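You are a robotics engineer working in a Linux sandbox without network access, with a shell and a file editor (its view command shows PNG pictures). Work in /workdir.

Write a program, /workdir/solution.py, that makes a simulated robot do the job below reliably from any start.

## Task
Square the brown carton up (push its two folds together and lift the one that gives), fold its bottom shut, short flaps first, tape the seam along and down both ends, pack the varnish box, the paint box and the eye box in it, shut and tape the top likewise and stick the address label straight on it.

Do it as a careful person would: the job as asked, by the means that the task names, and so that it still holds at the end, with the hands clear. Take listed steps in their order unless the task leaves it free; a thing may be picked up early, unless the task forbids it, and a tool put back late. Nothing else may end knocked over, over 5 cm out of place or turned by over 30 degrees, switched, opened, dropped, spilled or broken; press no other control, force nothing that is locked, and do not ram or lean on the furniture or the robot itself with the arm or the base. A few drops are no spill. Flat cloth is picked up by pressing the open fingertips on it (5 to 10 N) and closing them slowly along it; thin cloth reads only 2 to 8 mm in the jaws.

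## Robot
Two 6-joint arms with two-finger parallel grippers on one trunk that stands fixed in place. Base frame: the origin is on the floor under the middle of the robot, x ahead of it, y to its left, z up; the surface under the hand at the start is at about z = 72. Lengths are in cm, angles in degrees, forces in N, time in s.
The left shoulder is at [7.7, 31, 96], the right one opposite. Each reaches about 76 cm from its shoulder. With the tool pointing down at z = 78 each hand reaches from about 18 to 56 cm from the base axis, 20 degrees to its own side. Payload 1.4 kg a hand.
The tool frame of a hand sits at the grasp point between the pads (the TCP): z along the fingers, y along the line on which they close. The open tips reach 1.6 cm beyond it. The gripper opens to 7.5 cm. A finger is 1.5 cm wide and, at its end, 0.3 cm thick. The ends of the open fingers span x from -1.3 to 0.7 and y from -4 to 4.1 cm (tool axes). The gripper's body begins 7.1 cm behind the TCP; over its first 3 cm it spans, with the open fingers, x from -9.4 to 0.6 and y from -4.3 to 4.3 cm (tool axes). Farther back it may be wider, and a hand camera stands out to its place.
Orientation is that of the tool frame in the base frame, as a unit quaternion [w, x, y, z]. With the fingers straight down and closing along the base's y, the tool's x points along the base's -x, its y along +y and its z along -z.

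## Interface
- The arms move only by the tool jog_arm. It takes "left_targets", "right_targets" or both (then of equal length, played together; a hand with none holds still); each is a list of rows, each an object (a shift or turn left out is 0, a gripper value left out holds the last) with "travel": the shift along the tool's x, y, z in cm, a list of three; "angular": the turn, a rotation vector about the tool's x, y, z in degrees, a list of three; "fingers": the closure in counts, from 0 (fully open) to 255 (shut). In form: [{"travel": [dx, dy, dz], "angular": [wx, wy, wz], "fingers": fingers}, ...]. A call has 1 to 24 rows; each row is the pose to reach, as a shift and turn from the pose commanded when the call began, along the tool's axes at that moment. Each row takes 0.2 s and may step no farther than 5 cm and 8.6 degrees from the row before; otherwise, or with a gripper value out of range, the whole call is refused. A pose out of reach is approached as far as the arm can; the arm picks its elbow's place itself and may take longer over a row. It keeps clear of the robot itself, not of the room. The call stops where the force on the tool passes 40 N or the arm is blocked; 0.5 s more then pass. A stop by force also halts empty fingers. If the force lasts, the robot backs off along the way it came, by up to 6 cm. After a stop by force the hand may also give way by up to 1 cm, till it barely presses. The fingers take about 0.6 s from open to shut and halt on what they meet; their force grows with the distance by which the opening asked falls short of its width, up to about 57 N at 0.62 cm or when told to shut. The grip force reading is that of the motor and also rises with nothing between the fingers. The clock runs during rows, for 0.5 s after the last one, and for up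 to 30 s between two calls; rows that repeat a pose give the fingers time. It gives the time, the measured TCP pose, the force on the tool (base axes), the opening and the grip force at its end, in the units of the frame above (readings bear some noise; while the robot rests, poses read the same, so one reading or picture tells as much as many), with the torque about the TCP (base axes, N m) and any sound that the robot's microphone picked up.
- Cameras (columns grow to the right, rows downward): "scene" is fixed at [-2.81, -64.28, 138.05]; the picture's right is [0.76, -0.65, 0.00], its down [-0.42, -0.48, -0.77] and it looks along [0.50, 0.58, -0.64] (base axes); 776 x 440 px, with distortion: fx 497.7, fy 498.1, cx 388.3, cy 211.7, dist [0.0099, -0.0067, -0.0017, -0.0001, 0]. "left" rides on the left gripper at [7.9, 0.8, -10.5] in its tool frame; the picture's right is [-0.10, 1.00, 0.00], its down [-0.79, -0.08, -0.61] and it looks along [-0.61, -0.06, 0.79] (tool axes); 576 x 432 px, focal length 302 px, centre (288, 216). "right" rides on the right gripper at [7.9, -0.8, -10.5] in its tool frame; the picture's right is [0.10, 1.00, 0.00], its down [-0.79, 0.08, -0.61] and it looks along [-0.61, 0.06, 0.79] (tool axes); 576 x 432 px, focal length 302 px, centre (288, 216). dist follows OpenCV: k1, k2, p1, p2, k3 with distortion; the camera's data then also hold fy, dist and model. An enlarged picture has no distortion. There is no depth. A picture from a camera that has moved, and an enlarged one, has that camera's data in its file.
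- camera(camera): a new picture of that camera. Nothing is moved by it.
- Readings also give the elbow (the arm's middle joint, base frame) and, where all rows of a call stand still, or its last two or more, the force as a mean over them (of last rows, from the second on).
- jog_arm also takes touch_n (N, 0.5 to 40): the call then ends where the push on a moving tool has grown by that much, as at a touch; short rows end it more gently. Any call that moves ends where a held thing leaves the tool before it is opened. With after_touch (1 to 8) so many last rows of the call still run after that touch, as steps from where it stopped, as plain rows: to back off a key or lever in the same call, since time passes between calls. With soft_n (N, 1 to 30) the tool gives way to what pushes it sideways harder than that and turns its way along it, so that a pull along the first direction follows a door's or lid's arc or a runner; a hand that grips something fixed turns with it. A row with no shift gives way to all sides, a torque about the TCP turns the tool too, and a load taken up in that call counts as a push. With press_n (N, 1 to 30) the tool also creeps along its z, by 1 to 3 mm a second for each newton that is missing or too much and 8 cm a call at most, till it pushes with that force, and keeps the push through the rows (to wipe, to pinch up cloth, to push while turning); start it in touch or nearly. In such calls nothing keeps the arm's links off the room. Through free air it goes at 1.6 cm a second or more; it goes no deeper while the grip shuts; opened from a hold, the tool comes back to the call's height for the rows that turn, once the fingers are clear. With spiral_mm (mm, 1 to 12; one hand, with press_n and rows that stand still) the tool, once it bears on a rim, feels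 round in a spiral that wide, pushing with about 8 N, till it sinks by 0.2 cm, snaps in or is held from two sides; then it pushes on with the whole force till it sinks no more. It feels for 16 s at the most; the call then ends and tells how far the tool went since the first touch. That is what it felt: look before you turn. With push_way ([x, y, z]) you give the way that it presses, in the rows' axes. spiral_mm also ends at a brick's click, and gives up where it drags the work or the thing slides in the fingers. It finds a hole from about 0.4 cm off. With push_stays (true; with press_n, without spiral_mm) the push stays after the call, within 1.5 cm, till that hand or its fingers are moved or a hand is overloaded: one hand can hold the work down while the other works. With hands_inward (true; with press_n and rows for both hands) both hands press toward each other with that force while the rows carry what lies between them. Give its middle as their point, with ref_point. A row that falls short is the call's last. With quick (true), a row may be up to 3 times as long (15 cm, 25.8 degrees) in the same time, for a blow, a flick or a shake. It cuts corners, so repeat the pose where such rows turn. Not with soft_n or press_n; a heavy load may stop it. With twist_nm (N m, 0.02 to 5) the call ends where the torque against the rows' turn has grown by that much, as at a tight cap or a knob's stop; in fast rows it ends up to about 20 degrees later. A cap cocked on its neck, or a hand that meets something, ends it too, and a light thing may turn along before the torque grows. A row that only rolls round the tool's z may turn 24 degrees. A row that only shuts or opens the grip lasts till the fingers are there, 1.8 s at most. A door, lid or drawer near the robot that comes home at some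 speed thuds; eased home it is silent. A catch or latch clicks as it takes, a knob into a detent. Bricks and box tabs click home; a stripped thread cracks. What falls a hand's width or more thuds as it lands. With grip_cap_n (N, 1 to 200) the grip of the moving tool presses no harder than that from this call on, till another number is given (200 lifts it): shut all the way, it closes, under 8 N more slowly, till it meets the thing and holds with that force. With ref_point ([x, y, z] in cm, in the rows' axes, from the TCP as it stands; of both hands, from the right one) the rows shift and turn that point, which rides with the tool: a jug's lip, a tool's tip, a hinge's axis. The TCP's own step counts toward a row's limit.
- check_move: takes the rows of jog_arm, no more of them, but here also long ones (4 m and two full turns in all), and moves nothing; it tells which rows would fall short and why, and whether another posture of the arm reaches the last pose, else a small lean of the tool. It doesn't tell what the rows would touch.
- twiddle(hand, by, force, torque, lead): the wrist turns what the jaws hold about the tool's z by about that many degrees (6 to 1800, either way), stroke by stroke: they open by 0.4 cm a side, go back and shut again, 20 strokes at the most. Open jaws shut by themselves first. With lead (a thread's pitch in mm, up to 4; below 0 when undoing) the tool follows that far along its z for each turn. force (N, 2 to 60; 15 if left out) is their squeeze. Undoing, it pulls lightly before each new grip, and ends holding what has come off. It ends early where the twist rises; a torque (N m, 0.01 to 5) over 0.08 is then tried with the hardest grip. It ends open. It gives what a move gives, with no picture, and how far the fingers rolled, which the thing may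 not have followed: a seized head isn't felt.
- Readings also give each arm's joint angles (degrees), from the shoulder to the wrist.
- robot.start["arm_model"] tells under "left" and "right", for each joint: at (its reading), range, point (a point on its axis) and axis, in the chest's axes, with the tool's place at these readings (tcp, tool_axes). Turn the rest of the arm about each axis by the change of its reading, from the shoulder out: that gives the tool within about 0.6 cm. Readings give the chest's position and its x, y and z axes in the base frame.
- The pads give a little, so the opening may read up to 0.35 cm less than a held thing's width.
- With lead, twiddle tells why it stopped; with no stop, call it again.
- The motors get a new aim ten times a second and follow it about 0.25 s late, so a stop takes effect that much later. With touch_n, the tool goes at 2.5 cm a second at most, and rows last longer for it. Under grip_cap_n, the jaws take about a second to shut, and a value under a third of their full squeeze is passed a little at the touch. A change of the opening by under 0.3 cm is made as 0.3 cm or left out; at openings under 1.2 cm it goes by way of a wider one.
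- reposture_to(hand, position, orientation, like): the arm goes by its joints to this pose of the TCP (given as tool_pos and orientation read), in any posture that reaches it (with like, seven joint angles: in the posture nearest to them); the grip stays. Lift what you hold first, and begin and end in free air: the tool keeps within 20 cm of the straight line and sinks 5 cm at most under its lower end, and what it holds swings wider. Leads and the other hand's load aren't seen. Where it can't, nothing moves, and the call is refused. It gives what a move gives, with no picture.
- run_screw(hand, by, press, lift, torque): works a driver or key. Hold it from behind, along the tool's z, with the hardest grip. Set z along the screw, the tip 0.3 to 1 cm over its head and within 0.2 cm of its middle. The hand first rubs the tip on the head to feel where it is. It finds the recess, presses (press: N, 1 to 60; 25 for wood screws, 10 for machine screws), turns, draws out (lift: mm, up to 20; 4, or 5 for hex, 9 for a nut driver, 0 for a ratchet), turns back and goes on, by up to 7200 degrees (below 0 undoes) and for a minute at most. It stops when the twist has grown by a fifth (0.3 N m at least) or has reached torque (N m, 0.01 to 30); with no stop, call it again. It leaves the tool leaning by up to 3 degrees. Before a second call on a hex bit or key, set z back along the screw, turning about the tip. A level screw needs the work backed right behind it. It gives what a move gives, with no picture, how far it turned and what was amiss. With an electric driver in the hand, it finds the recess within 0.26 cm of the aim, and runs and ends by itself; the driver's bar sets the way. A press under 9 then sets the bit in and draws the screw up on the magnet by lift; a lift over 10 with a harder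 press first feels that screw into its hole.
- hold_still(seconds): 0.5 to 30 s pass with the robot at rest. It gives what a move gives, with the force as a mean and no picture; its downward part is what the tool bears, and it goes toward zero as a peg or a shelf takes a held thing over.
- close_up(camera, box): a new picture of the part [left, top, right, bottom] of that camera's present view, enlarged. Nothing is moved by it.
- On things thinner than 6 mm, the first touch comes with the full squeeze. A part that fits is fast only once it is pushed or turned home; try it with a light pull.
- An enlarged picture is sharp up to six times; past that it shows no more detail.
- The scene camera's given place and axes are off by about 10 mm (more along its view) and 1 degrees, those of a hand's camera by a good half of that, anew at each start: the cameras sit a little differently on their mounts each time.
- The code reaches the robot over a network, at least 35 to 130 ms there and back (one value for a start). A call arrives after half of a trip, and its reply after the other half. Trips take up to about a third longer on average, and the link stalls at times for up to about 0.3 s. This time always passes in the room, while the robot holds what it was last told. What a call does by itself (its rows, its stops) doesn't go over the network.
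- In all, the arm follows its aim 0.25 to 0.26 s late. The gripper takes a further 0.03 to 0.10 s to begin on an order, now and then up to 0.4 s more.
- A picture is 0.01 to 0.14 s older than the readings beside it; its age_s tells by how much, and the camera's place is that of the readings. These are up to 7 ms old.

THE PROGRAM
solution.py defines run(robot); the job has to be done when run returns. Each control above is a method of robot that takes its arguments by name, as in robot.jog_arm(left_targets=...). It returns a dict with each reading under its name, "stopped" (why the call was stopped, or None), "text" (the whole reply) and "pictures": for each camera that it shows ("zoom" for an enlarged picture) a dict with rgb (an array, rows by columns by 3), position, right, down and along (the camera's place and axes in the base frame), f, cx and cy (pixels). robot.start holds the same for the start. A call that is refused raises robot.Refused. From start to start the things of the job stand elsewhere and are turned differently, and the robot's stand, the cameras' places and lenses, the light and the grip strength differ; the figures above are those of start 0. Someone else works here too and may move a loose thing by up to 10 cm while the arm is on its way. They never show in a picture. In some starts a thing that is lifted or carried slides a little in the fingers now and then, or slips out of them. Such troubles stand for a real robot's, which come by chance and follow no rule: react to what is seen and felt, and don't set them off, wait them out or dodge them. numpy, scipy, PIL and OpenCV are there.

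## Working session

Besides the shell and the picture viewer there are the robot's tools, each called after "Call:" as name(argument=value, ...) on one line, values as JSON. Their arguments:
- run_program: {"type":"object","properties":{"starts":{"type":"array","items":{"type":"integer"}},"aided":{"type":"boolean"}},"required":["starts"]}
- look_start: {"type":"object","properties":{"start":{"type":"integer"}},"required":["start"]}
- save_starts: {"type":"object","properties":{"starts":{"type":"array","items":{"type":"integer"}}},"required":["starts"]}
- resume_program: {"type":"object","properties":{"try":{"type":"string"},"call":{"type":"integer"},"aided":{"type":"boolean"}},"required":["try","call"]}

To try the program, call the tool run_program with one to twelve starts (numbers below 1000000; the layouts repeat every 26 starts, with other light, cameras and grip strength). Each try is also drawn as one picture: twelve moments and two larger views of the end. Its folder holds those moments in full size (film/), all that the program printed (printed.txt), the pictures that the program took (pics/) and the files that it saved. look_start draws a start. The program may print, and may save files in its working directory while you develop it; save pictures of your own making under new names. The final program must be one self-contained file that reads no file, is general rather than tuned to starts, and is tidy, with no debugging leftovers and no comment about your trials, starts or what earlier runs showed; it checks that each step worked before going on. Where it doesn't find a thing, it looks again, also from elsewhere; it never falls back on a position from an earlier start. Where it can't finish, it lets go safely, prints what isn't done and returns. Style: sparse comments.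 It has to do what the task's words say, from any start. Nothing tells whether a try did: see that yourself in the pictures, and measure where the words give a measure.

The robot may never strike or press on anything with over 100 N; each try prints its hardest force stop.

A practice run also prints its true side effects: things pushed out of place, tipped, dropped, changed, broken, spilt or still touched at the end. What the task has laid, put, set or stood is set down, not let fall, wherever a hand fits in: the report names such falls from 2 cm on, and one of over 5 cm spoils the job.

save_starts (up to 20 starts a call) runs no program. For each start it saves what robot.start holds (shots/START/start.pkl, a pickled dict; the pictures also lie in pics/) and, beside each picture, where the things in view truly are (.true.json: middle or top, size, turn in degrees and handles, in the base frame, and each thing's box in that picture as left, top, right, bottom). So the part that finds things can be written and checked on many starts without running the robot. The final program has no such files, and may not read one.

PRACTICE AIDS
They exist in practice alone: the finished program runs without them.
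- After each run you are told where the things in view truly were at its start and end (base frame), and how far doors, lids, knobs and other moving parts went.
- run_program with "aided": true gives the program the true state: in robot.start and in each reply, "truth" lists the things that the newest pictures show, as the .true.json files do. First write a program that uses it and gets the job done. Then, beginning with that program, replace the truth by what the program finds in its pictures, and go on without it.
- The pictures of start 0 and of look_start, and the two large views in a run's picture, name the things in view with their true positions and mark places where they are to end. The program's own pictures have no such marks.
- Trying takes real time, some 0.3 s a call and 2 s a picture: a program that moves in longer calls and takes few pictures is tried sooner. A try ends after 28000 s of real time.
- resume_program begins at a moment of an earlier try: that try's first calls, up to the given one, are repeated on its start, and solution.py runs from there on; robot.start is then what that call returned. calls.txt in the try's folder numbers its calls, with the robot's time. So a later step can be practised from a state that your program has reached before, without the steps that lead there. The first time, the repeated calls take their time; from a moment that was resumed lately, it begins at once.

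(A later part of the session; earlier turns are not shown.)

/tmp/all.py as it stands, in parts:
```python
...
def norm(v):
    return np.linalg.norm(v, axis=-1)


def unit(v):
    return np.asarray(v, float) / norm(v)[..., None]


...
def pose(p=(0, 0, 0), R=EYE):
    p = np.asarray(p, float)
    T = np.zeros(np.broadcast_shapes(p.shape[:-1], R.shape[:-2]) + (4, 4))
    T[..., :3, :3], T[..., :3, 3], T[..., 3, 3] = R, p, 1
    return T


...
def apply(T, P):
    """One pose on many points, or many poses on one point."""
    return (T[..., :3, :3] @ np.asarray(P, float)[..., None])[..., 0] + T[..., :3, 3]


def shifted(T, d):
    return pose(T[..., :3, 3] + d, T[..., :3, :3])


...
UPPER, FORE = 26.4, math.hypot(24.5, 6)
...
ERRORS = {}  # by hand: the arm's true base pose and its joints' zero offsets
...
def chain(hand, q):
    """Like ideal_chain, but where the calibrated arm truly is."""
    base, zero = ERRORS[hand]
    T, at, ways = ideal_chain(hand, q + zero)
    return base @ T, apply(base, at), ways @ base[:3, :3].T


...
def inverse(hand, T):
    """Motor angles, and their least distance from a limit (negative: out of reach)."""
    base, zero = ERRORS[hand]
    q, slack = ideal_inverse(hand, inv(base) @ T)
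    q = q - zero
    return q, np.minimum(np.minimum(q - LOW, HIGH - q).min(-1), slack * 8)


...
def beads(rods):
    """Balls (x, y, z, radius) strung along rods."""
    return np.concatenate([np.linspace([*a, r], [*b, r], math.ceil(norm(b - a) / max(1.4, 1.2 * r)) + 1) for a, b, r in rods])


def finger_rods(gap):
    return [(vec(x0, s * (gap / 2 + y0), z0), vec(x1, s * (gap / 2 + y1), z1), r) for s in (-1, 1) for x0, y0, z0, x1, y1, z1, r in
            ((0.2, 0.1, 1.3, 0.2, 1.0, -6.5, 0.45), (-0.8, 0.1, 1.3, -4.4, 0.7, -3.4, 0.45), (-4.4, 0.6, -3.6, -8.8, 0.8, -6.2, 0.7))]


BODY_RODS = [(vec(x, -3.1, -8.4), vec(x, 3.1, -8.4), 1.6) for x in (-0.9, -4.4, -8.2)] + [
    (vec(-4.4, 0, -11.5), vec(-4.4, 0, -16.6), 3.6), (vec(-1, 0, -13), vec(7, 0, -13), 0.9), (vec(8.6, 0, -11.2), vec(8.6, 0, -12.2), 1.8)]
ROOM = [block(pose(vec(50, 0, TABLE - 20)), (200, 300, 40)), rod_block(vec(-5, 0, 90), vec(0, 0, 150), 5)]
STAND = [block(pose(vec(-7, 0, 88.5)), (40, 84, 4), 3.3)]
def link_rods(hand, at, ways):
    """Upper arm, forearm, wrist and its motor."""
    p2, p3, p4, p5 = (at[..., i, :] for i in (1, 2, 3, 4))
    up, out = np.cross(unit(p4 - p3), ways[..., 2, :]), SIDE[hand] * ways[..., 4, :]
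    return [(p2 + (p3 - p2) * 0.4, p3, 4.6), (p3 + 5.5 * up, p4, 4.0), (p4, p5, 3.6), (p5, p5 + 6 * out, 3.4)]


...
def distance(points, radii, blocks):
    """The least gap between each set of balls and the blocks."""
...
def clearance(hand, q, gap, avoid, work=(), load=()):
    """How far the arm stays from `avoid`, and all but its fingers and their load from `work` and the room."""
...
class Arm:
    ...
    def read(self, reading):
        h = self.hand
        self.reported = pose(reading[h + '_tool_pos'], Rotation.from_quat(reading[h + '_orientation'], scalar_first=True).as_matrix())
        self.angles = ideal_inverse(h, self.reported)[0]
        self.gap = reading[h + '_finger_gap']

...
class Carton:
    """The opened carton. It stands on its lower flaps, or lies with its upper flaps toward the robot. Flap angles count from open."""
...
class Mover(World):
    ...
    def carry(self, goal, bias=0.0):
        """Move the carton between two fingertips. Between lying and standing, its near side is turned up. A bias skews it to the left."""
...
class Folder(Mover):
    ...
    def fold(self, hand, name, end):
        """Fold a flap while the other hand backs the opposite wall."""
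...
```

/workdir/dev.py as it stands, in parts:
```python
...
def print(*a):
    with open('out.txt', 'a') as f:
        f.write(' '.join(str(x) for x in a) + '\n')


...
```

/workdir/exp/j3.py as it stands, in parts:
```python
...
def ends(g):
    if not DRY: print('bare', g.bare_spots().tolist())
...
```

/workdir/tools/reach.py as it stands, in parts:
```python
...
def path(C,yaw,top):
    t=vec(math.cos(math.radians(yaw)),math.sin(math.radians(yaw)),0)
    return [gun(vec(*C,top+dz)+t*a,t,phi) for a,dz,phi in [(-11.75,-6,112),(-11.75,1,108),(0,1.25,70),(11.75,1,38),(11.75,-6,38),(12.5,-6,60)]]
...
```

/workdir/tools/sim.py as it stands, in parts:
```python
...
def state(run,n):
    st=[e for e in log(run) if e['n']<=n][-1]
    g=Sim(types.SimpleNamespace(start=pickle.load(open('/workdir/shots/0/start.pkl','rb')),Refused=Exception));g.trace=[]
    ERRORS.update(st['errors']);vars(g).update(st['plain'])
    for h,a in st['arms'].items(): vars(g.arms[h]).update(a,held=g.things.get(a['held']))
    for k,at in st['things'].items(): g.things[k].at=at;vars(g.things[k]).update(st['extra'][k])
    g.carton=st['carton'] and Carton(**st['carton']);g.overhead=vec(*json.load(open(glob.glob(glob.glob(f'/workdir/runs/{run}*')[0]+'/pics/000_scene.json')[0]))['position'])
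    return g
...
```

```bash
cd /workdir; grep -h "robot's body" runs/07[89]*/out.txt runs/08[89]*/out.txt | wc -l; grep "robot's body\|other arm" runs/07[89]*/out.txt runs/08[89]*/out.txt | awk -F: '{print $1}' | uniq -c; cat > /tmp/a.py <<'E'
import sys;sys.path.insert(0,'tools')
from sim import *
def parts(hand,q,gap=0):
    T, at, ways = chain(hand, q)
    body=beads(BODY_RODS);ends=beads(finger_rods(gap))
    o=dict(fing=distance(apply(T,ends[:,:3]),ends[:,3],STAND),body=distance(apply(T,body[:,:3]),body[:,3],STAND))
    for n,(a,b,r) in zip(('up','fore','wr','mot'),link_rods(hand,at,ways)): o[n]=distance(np.linspace(a,b,6),r,STAND)
    upper=unit(at[2]-at[1]);P=apply(T,body[:,:3])-at[1]
    d=norm(P-upper*np.clip((P*upper).sum(-1,keepdims=True),-5,UPPER))
    o['cam']=d[-1];o['anyb']=(d-body[:,3]).min();o['pole']=distance(apply(T,body[:,:3]),body[:,3],ROOM[1:])
    return ' '.join('%s %.1f'%kv for kv in o.items())+' tcp %s cam %s q %s'%(T[:3,3].round(),apply(T,body[-1,:3]).round(),q.round())
g=state('089_start153',217);g.carton=replace(g.carton,x=42,y=-12,yaw=-2.8,skew=-2.6,near=40,far=0,left=89,right=83)
g.fold('right','far',90)
for st,qs,c,a in g.trace[:4]:
    print(st[-3:],{h:len(q) for h,q in qs.items()})
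    if 'left' in qs and 'travel' in st:
        for i,q in enumerate(qs['left']):
            if i>13: print(i,parts('left',q))
E
python3 /tmp/a.py
```

```text
15
      5 runs/079_start95/out.txt
      7 runs/088_start108/out.txt
      2 runs/089_start153/out.txt
      4 runs/089_start154/out.txt
      6 runs/089_start155/out.txt
['fold', 'bring', 'travel'] {'right': 23}
['fold', 'bring', 'travel'] {'left': 23}
14 fing 6.1 body 2.7 up 5.4 fore 6.0 wr 6.4 mot 6.6 cam 30.0 anyb 28.2 pole 6.4 tcp [ 24. -14.  89.] cam [21. -0. 92.] q [ 67.  19. 109.   1.  82.  -3.]
15 fing 6.2 body 2.3 up 5.4 fore 6.0 wr 6.4 mot 6.6 cam 30.7 anyb 28.2 pole 6.4 tcp [ 25. -14.  88.] cam [20. -0. 91.] q [ 68.  20. 111.  -5.  88.  -2.]
16 fing 6.3 body 2.0 up 5.4 fore 6.0 wr 6.4 mot 6.6 cam 31.3 anyb 28.2 pole 6.4 tcp [ 26. -14.  88.] cam [20. -1. 90.] q [ 69.  20. 114. -11.  94.  -0.]
17 fing 6.5 body 1.6 up 5.4 fore 6.0 wr 6.1 mot 6.3 cam 31.8 anyb 28.0 pole 6.4 tcp [ 27. -14.  88.] cam [20. -1. 88.] q [ 70.  20. 117. -17. 100.   1.]
18 fing 6.6 body 1.3 up 5.4 fore 6.0 wr 4.9 mot 5.1 cam 32.3 anyb 27.8 pole 6.4 tcp [ 28. -14.  87.] cam [19. -1. 87.] q [ 71.  20. 120. -23. 106.   3.]
19 fing 6.8 body 0.9 up 5.4 fore 6.0 wr 3.8 mot 4.0 cam 32.7 anyb 27.5 pole 6.4 tcp [ 28. -13.  87.] cam [19. -2. 86.] q [ 72.  20. 123. -29. 112.   4.]
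20 fing 6.8 body 0.6 up 5.4 fore 5.1 wr 2.8 mot 3.0 cam 33.0 anyb 27.1 pole 6.4 tcp [ 29. -12.  88.] cam [19. -2. 85.] q [ 73.  21. 126. -35. 118.   6.]
21 fing 6.8 body 0.5 up 5.4 fore 3.9 wr 1.8 mot 2.0 cam 33.3 anyb 26.6 pole 6.4 tcp [ 29. -11.  88.] cam [18. -2. 85.] q [ 74.  21. 129. -41. 124.   7.]
22 fing 6.8 body 0.4 up 5.4 fore 2.8 wr 0.8 mot 1.0 cam 33.5 anyb 26.1 pole 6.4 tcp [ 29. -10.  88.] cam [18. -2. 84.] q [ 75.  21. 132. -47. 130.   9.]
['fold', 'line'] {'right': 5, 'left': 5}
['fold', 'push_flap', 'line'] {'right': 4, 'left': 4}
```

```bash
cd /workdir; grep -B3 -A1 "robot's body" runs/089_start155/out.txt runs/088_start108/out.txt runs/079_start95/out.txt | cut -c1-230; cat > /tmp/b.py <<'E'
exec(open('/tmp/a.py').read().split("g=state")[0])
def show(g):
    for st,qs,c,a in g.trace:
        for h,q in qs.items():
            m=[clearance(h,x,0,[]) for x in q];i=int(np.argmin(m))
            if m[i]<5: print(st[-2:],h,i,len(q),parts(h,q[i]))
L=log('089_start155');print([e['n'] for e in L if 80<e['n']<150])
g=state('089_start155',143)
try:
    g.glance=lambda *a:0
    g.carry(Carton(**g.fold_place),0.7)
except Exception as e: print(e)
show(g)
E
python3 /tmp/b.py
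```

```text
runs/089_start155/out.txt-86 > slide flat carton [ 32.4 -31.1] {'right': array([[  0., -11.,   1.],
runs/089_start155/out.txt-       [ -4., -11.,   1.]]), 'left': array([[ 0., 11.,  1.],
runs/089_start155/out.txt-       [-4., 11.,  1.]])}
runs/089_start155/out.txt:STOP 91 row 1 (row 1: the arm would meet the robot's body; short by 0.7 cm and 1.0 degrees) ['square_up', 'f', 'slide', 'line']
runs/089_start155/out.txt:STOP 92 row 1 (row 1: the arm would meet the robot's body; short by 1.8 cm and 4.0 degrees) ['square_up', 'f', 'slide', 'line']
runs/089_start155/out.txt:STOP 93 row 1 (row 1: the arm would meet the robot's body; short by 0.9 cm and 2.0 degrees) ['square_up', 'f', 'slide', 'line']
runs/089_start155/out.txt-103 seen flat carton True [2380.48    0.82] err -0.1 -0.1 yaw -0.6
--
runs/089_start155/out.txt-== stand call 135 t 252.2
runs/089_start155/out.txt-135 > carry (39.5 -15.0) yaw 0.0 skew 0.0 n0 f0 l0 r0 0.7
runs/089_start155/out.txt-141 SEEN (34.2 -26.4) yaw -8.7 skew -11.6 n0 f0 l0 r0 like 0.98/1322 | TRUE (34.6 -26.2 z79.7) yaw -8.7 skew -12.0 up 0.00 
runs/089_start155/out.txt:STOP 144 row 2 (row 2: the arm would meet the robot's body; short by 0.9 cm and 0.0 degrees) ['attempt', 'stand_square', 'f', 'carry']
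runs/089_start155/out.txt:STOP 145 row 1 (row 1: the arm would meet the robot's body; short by 1.3 cm and 4.0 degrees) ['stand_square', 'f', 'carry', 'line']
runs/089_start155/out.txt:STOP 146 row 1 (row 1: the arm would meet the robot's body; short by 1.2 cm and 5.0 degrees) ['stand_square', 'f', 'carry', 'line']
runs/089_start155/out.txt-156 SEEN (34.8 -24.8) yaw -45.1 skew 34.4 n0 f0 l0 r0 like 0.56/1008 | TRUE (34.8 -24.4 z79.7) yaw -9.5 skew -12.0 up -0.00 
--
runs/088_start108/out.txt-  score 12 ['left', 'right'] ['square_up', 'opening_place'] 13 17 [5.4 5.4 5.4 1.8 1.1] [5.3 0.6 5.4 5.4 1.8 1.8]
runs/088_start108/out.txt-57 > pick left paint box
runs/088_start108/out.txt-62 seen paint box True [56.52  0.63] err 0.2 -0.2 yaw -0.1
runs/088_start108/out.txt:STOP 63 row 1 (row 1: the arm would meet the robot's body; short by 0.8 cm and 1.0 degrees) ['shift', 'f', 'pick', 'line']
runs/088_start108/out.txt:STOP 64 row 1 (row 1: the arm would meet the robot's body; short by 1.1 cm and 0.0 degrees) ['shift', 'f', 'pick', 'line']
runs/088_start108/out.txt:STOP 65 row 1 (row 1: the arm would meet the robot's body; short by 0.8 cm and 1.0 degrees) ['shift', 'f', 'pick', 'line']
runs/088_start108/out.txt-68 seen paint box True [56.75  0.64] err 0.0 -0.2 yaw 0.2
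runs/088_start108/out.txt:STOP 70 row 3 (row 3: the arm would meet the robot's body; short by 0.4 cm and 0.0 degrees) ['shift', 'f', 'pick', 'line']
runs/088_start108/out.txt-75 seen paint box True [56.36  0.63] err 0.1 -0.2 yaw -0.1
runs/088_start108/out.txt:STOP 76 row 1 (row 1: the arm would meet the robot's body; short by 0.8 cm and 0.0 degrees) ['shift', 'f', 'pick', 'line']
runs/088_start108/out.txt:STOP 77 row 1 (row 1: the arm would meet the robot's body; short by 1.1 cm and 0.0 degrees) ['shift', 'f', 'pick', 'line']
runs/088_start108/out.txt:STOP 78 row 1 (row 1: the arm would meet the robot's body; short by 0.9 cm and 1.0 degrees) ['shift', 'f', 'pick', 'line']
runs/088_start108/out.txt-81 seen paint box True [56.64  0.64] err 0.1 -0.2 yaw 0.0
[84, 85, 86, 101, 102, 103, 106, 107, 108, 133, 134, 135, 135, 139, 140, 141]
['bring', 'travel'] right 0 2 fing 8.9 body 3.7 up 5.4 fore 6.0 wr 3.7 mot 3.9 cam 26.4 anyb 19.3 pole 6.4 tcp [ 30. -42.  80.] cam [ 18. -48.  76.] q [-61.  28. 138.  24.  15. -84.]
['carry', 'line'] right 0 5 fing 8.9 body 3.7 up 5.4 fore 6.0 wr 3.7 mot 3.9 cam 26.4 anyb 19.3 pole 6.4 tcp [ 30. -42.  80.] cam [ 18. -48.  76.] q [-61.  28. 138.  24.  15. -84.]
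['carry', 'line'] right 0 4 fing 9.2 body 1.5 up 5.4 fore 2.4 wr 1.3 mot 1.7 cam 23.9 anyb 17.3 pole 6.4 tcp [ 31. -38.  80.] cam [ 18. -44.  76.] q [-55.  22. 150.  -1.  15. -64.]
['carry'] right 0 35 fing 9.2 body 1.5 up 5.4 fore 2.4 wr 1.3 mot 1.7 cam 23.9 anyb 17.3 pole 6.4 tcp [ 31. -38.  80.] cam [ 18. -44.  76.] q [-55.  22. 150.  -1.  15. -64.]
```

```bash
cd /workdir; cat > /tmp/b.py <<'E'
exec(open('/tmp/a.py').read().split("g=state")[0])
def both(h,q):
    print('cal  ',parts(h,q));E=dict(ERRORS);ERRORS[h]=(pose(),np.zeros(6));print('ideal',parts(h,q));ERRORS.update(E)
g=state('089_start155',141);g.glance=lambda *a:0
g.carry(Carton(**g.fold_place),0.7)
st,qs,c,a=next(t for t in g.trace if t[0][-1]=='carry')
for i in (0,1,2,3): both('right',qs['right'][i])
g=state('089_start153',217);g.carton=replace(g.carton,x=42,y=-12,yaw=-2.8,skew=-2.6,near=40,far=0,left=89,right=83)
g.fold('right','far',90)
both('left',g.trace[1][1]['left'][20]);both('left',g.trace[1][1]['left'][21])
for n in (62,68,75,81):
    g=state('088_start108',n);T=g.left.aim;print(n);both('left',g.left.q)
    both('left',inverse('left',shifted(T@pose(3*Z),-0.2*Z))[0])
E
python3 /tmp/b.py
```

```text
cal   fing 9.2 body 1.5 up 5.4 fore 2.4 wr 1.3 mot 1.7 cam 23.9 anyb 17.3 pole 6.4 tcp [ 31. -38.  80.] cam [ 18. -44.  76.] q [-55.  22. 150.  -1.  15. -64.]
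ideal fing 8.6 body 1.5 up 5.4 fore 2.5 wr 1.3 mot 1.7 cam 23.7 anyb 17.5 pole 6.4 tcp [ 31. -39.  81.] cam [ 18. -44.  76.] q [-55.  22. 150.  -1.  15. -64.]
cal   fing 8.6 body 1.6 up 5.4 fore 4.1 wr 1.6 mot 1.8 cam 21.8 anyb 16.7 pole 6.4 tcp [ 31. -38.  83.] cam [ 18. -44.  78.] q [-55.  15. 150.   6.  15. -64.]
ideal fing 8.2 body 1.7 up 5.4 fore 4.2 wr 1.7 mot 1.9 cam 21.6 anyb 16.9 pole 6.4 tcp [ 31. -39.  84.] cam [ 18. -44.  79.] q [-55.  15. 150.   6.  15. -64.]
cal   fing 8.9 body 2.2 up 5.4 fore 4.9 wr 2.2 mot 2.4 cam 21.0 anyb 16.8 pole 6.4 tcp [ 31. -38.  83.] cam [ 18. -44.  79.] q [-53.  13. 149.   7.  17. -60.]
ideal fing 8.5 body 2.2 up 5.4 fore 5.0 wr 2.2 mot 2.4 cam 20.7 anyb 17.0 pole 6.4 tcp [ 31. -38.  84.] cam [ 18. -44.  80.] q [-53.  13. 149.   7.  17. -60.]
cal   fing 9.3 body 2.9 up 5.4 fore 5.8 wr 2.9 mot 3.1 cam 20.1 anyb 16.9 pole 6.4 tcp [ 32. -38.  84.] cam [ 18. -44.  81.] q [-51.  11. 149.   9.  19. -57.]
ideal fing 8.9 body 2.5 up 5.4 fore 5.9 wr 2.9 mot 3.1 cam 19.8 anyb 17.1 pole 6.4 tcp [ 31. -38.  85.] cam [ 18. -44.  81.] q [-51.  11. 149.   9.  19. -57.]
cal   fing 6.8 body 0.6 up 5.4 fore 5.1 wr 2.8 mot 3.0 cam 33.0 anyb 27.1 pole 6.4 tcp [ 29. -12.  88.] cam [19. -2. 85.] q [ 73.  21. 126. -35. 118.   6.]
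ideal fing 5.7 body -0.7 up 5.4 fore 5.7 wr 3.9 mot 4.1 cam 34.9 anyb 27.1 pole 6.4 tcp [ 27. -14.  91.] cam [17. -4. 87.] q [ 73.  21. 126. -35. 118.   6.]
cal   fing 6.8 body 0.5 up 5.4 fore 3.9 wr 1.8 mot 2.0 cam 33.3 anyb 26.6 pole 6.4 tcp [ 29. -11.  88.] cam [18. -2. 85.] q [ 74.  21. 129. -41. 124.   7.]
ideal fing 5.6 body -1.1 up 5.4 fore 4.6 wr 3.0 mot 3.2 cam 35.2 anyb 26.6 pole 6.4 tcp [ 28. -13.  91.] cam [17. -4. 86.] q [ 74.  21. 129. -41. 124.   7.]
62
cal   fing 2.8 body 1.0 up 5.4 fore 6.0 wr 6.4 mot 6.6 cam 31.9 anyb 24.5 pole 6.4 tcp [27.  4. 82.] cam [34.  9. 94.] q [ 59.  24. 112.  43.  90. -83.]
ideal fing 2.5 body 0.6 up 5.4 fore 6.0 wr 6.4 mot 6.6 cam 31.3 anyb 24.5 pole 6.4 tcp [27.  3. 82.] cam [34.  8. 95.] q [ 59.  24. 112.  43.  90. -83.]
cal   fing 2.9 body 1.0 up 5.4 fore 6.0 wr 5.0 mot 5.2 cam 32.5 anyb 24.8 pole 6.4 tcp [27.  4. 79.] cam [34.  9. 91.] q [ 60.  29. 115.  36.  90. -83.]
ideal fing 2.6 body 0.6 up 5.4 fore 6.0 wr 4.7 mot 4.9 cam 31.9 anyb 24.8 pole 6.4 tcp [27.  3. 79.] cam [34.  8. 91.] q [ 60.  29. 115.  36.  90. -83.]
68
cal   fing 4.4 body 3.0 up 5.4 fore 6.0 wr 6.4 mot 6.6 cam 33.4 anyb 24.4 pole 6.4 tcp [28.  4. 82.] cam [37. 10. 93.] q [ 53.  24. 112.  44.  80. -89.]
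ideal fing 4.1 body 2.7 up 5.4 fore 6.0 wr 6.4 mot 6.6 cam 32.8 anyb 24.4 pole 6.4 tcp [28.  4. 82.] cam [36. 10. 93.] q [ 53.  24. 112.  44.  80. -89.]
cal   fing 4.0 body 2.5 up 5.4 fore 6.0 wr 6.4 mot 6.6 cam 33.9 anyb 24.7 pole 6.4 tcp [28.  4. 79.] cam [36. 10. 89.] q [ 54.  28. 115.  37.  80. -88.]
ideal fing 3.6 body 2.1 up 5.4 fore 6.0 wr 6.4 mot 6.6 cam 33.3 anyb 24.7 pole 6.4 tcp [27.  3. 79.] cam [36. 10. 90.] q [ 54.  28. 115.  37.  80. -88.]
75
cal   fing 2.8 body 1.0 up 5.4 fore 6.0 wr 6.4 mot 6.6 cam 31.8 anyb 24.5 pole 6.4 tcp [27.  4. 82.] cam [34.  9. 94.] q [ 59.  24. 112.  43.  90. -83.]
ideal fing 2.5 body 0.6 up 5.4 fore 6.0 wr 6.4 mot 6.6 cam 31.2 anyb 24.5 pole 6.4 tcp [27.  3. 82.] cam [34.  9. 95.] q [ 59.  24. 112.  43.  90. -83.]
cal   fing 2.9 body 1.0 up 5.4 fore 6.0 wr 5.0 mot 5.2 cam 32.4 anyb 24.8 pole 6.4 tcp [27.  4. 79.] cam [34.  9. 91.] q [ 60.  29. 115.  36.  90. -83.]
ideal fing 2.6 body 0.6 up 5.4 fore 6.0 wr 4.7 mot 4.9 cam 31.8 anyb 24.8 pole 6.4 tcp [27.  3. 79.] cam [34.  8. 91.] q [ 60.  29. 115.  36.  90. -83.]
81
cal   fing 4.4 body 3.0 up 5.4 fore 6.0 wr 6.4 mot 6.6 cam 33.4 anyb 24.4 pole 6.4 tcp [28.  4. 82.] cam [37. 10. 93.] q [ 53.  24. 112.  44.  80. -90.]
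ideal fing 4.1 body 2.7 up 5.4 fore 6.0 wr 6.4 mot 6.6 cam 32.8 anyb 24.4 pole 6.4 tcp [28.  4. 82.] cam [36. 10. 93.] q [ 53.  24. 112.  44.  80. -90.]
cal   fing 4.0 body 2.5 up 5.4 fore 6.0 wr 6.4 mot 6.6 cam 33.9 anyb 24.7 pole 6.4 tcp [28.  4. 79.] cam [36. 10. 89.] q [ 54.  28. 115.  37.  80. -89.]
ideal fing 3.6 body 2.1 up 5.4 fore 6.0 wr 6.4 mot 6.6 cam 33.3 anyb 24.7 pole 6.4 tcp [27.  3. 79.] cam [36. 10. 90.] q [ 54.  28. 115.  37.  80. -89.]
```

```bash
cd /workdir && wc -l src/*.py && cat tools/b.py && cat tools/ed.py && cat exp/full.py && cat exp/h1.py
```

```text
   187 src/a_kin.py
   140 src/b_plan.py
   172 src/c_rig.py
   156 src/d_sight.py
   359 src/e_fit.py
   142 src/f_world.py
   229 src/g_move.py
   241 src/h_fold.py
   184 src/i_tape.py
    80 src/j_pack.py
   137 src/k_label.py
    64 src/l_job.py
  2091 total
import sys,pickle,glob
# usage: b.py exp.py [try stage [as-stage]]
st=''
if len(sys.argv)>2:
    d=glob.glob(f'/workdir/runs/{sys.argv[2]}*')[0]
    f=open(d+'/log.pkl','rb')
    while True:
        e=pickle.load(f)
        if e['stage']==sys.argv[3] or str(e['n'])==sys.argv[3]: break
    e['stage']=sys.argv[-1]
    st=pickle.dumps(e).hex();print(d.split('/')[-1],'call',e['n'])
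src=''.join(open(f).read() for f in sorted(glob.glob('/workdir/src/*.py')))+f"\nSTATE='{st}'\n"+open('/workdir/dev.py').read()
for p in sys.argv[1].split(','): src+='\n'+open('/workdir/'+p).read()
open('/workdir/solution.py','w').write(src)
compile(src,'s','exec')
def sub(f,a,b,n=1):
    f=f if '/' in f or f=='dev.py' else __import__('glob').glob('/workdir/src/'+f[0]+'_*')[0]
    s=open(f).read(); assert s.count(a)==n,(f,a[:80],s.count(a)); open(f,'w').write(s.replace(a,b))
def cut(f,a,b,new):
    """replace from the start of a up to (not including) b; b=None: to the end"""
    f=f if '/' in f or f=='dev.py' else __import__('glob').glob('/workdir/src/'+f[0]+'_*')[0]
    s=open(f).read(); assert s.count(a)==1,(f,a,s.count(a)); i=s.index(a); j=len(s) if b is None else s.index(b,i+1)
    open(f,'w').write(s[:i]+new+s[j:])

def _init(e, *a):
    Exception.__init__(e, *a)
    print('TROUBLE', G['n'], *a, [f.name for f in traceback.extract_stack() if f.name not in ('<lambda>', 'f', '_init', 'run', 'attempt', 'stage')][-5:])
Halt.__init__ = _init

@patch(Mover)
def release(g, old, hand, goal, *a):
    if g.carton: G['goal'] = inv(g.carton.at) @ goal
    old(g, hand, goal, *a)

@patch(Packer)
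def note_if_packed(g, old, box):
    ok = old(g, box)
    if not DRY:
        t = G.get('now', {}).get(box.name)
        print('  inside', box.inside, t and (apply(inv(g.carton.at) @ G['gauge'], t['centre']).round(1), t['yaw'], t['tilt']))
    return ok

@patch(Taper)
def bare_spots(g, old):
    if DRY: return []
    bare = old(g)
    print(G['n'], 'bare', bare[:, 1:].tolist())
    return bare

if DRY:
    fit = lambda v, m, c, guess, *a, **k: (vec(*guess), 99, 1)
    Job.recover = lambda g: 1 / 0

def stage(k):
    def f(g):
        trouble = g.attempt([*(s for _, s in g.steps()), g.let_go][k])
        if trouble: raise trouble
    return f
run = staged(Job, [(n, stage(k)) for k, n in enumerate('survey square stand seal1 turn pack seal2 label gun clear'.split())])

@patch(Taper)
def stroke(g, old):
    G['mem']['roll'] = []
    try:
        old(g)
    finally:
        if DRY:
            c = g.carton; g.carton = replace(c, x=c.x + 2.8, y=c.y - 3.2, yaw=c.yaw + 9)
        else:
            print('  roll', ' '.join('%.0f,%.0f:%.1f/%.1f/%.1f' % r[:5] for r in G['mem']['roll'] if max(map(abs, r[2:4])) > 0.7 or r[0] > 12), 'trim', np.round(G['mem']['roll'][-1][5:], 1))

if DRY:
    Carton.tape_shown = lambda c, v: np.ones(len(LANE))
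def probe(g):
    g.sense_grip()
    rim = g.carton.rim
    old = Rig.line
    def line(s, goals, *a, **k):
        r = old(s, goals, *a, **k)
        if 'left' in goals or abs(apply(inv(rim), g.right.tip)[1] + 9) < 2:
            L = inv(rim) @ g.left.at
            print(G['n'], 'left', apply(L, TIP), 'aim', apply(inv(rim) @ g.left.aim, TIP), 'y', L[:3, 1], 'gap', g.left.gap, 'roller', apply(inv(rim), g.right.tip))
            g.call('camera', camera='left')
            tell(g, '')
        return r
    Rig.line = line
    c = g.carton
    g.hold_shut()
    Rig.line = old
    g.picture('right')
    for dx in (0.8, -0.8, 1.6, -1.6):
        g.line({'left': g.left.aim}, {'left': -3 * Z})
        g.line({'left': shifted(g.left.aim, 9 * Z)}, step=1.2)
        g.grip('left', 7.5)
        views = [g.picture(k) for k in ('left', 'scene')]
        c = c.fitted(views, dict(x=1.5, y=1.5, yaw=4, near=15, far=15))[0]
        g.carton = replace(c, x=c.x + dx * cos(c.yaw), y=c.y + dx * sin(c.yaw))
        rim = c.rim
        g.hold_shut()
        print(dx, 'left', apply(inv(rim) @ g.left.at, TIP), 'gap', g.left.gap)
        g.picture('left'); g.picture('right'); tell(g, 'held')
run = staged(Job, [('probe', probe)])
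```

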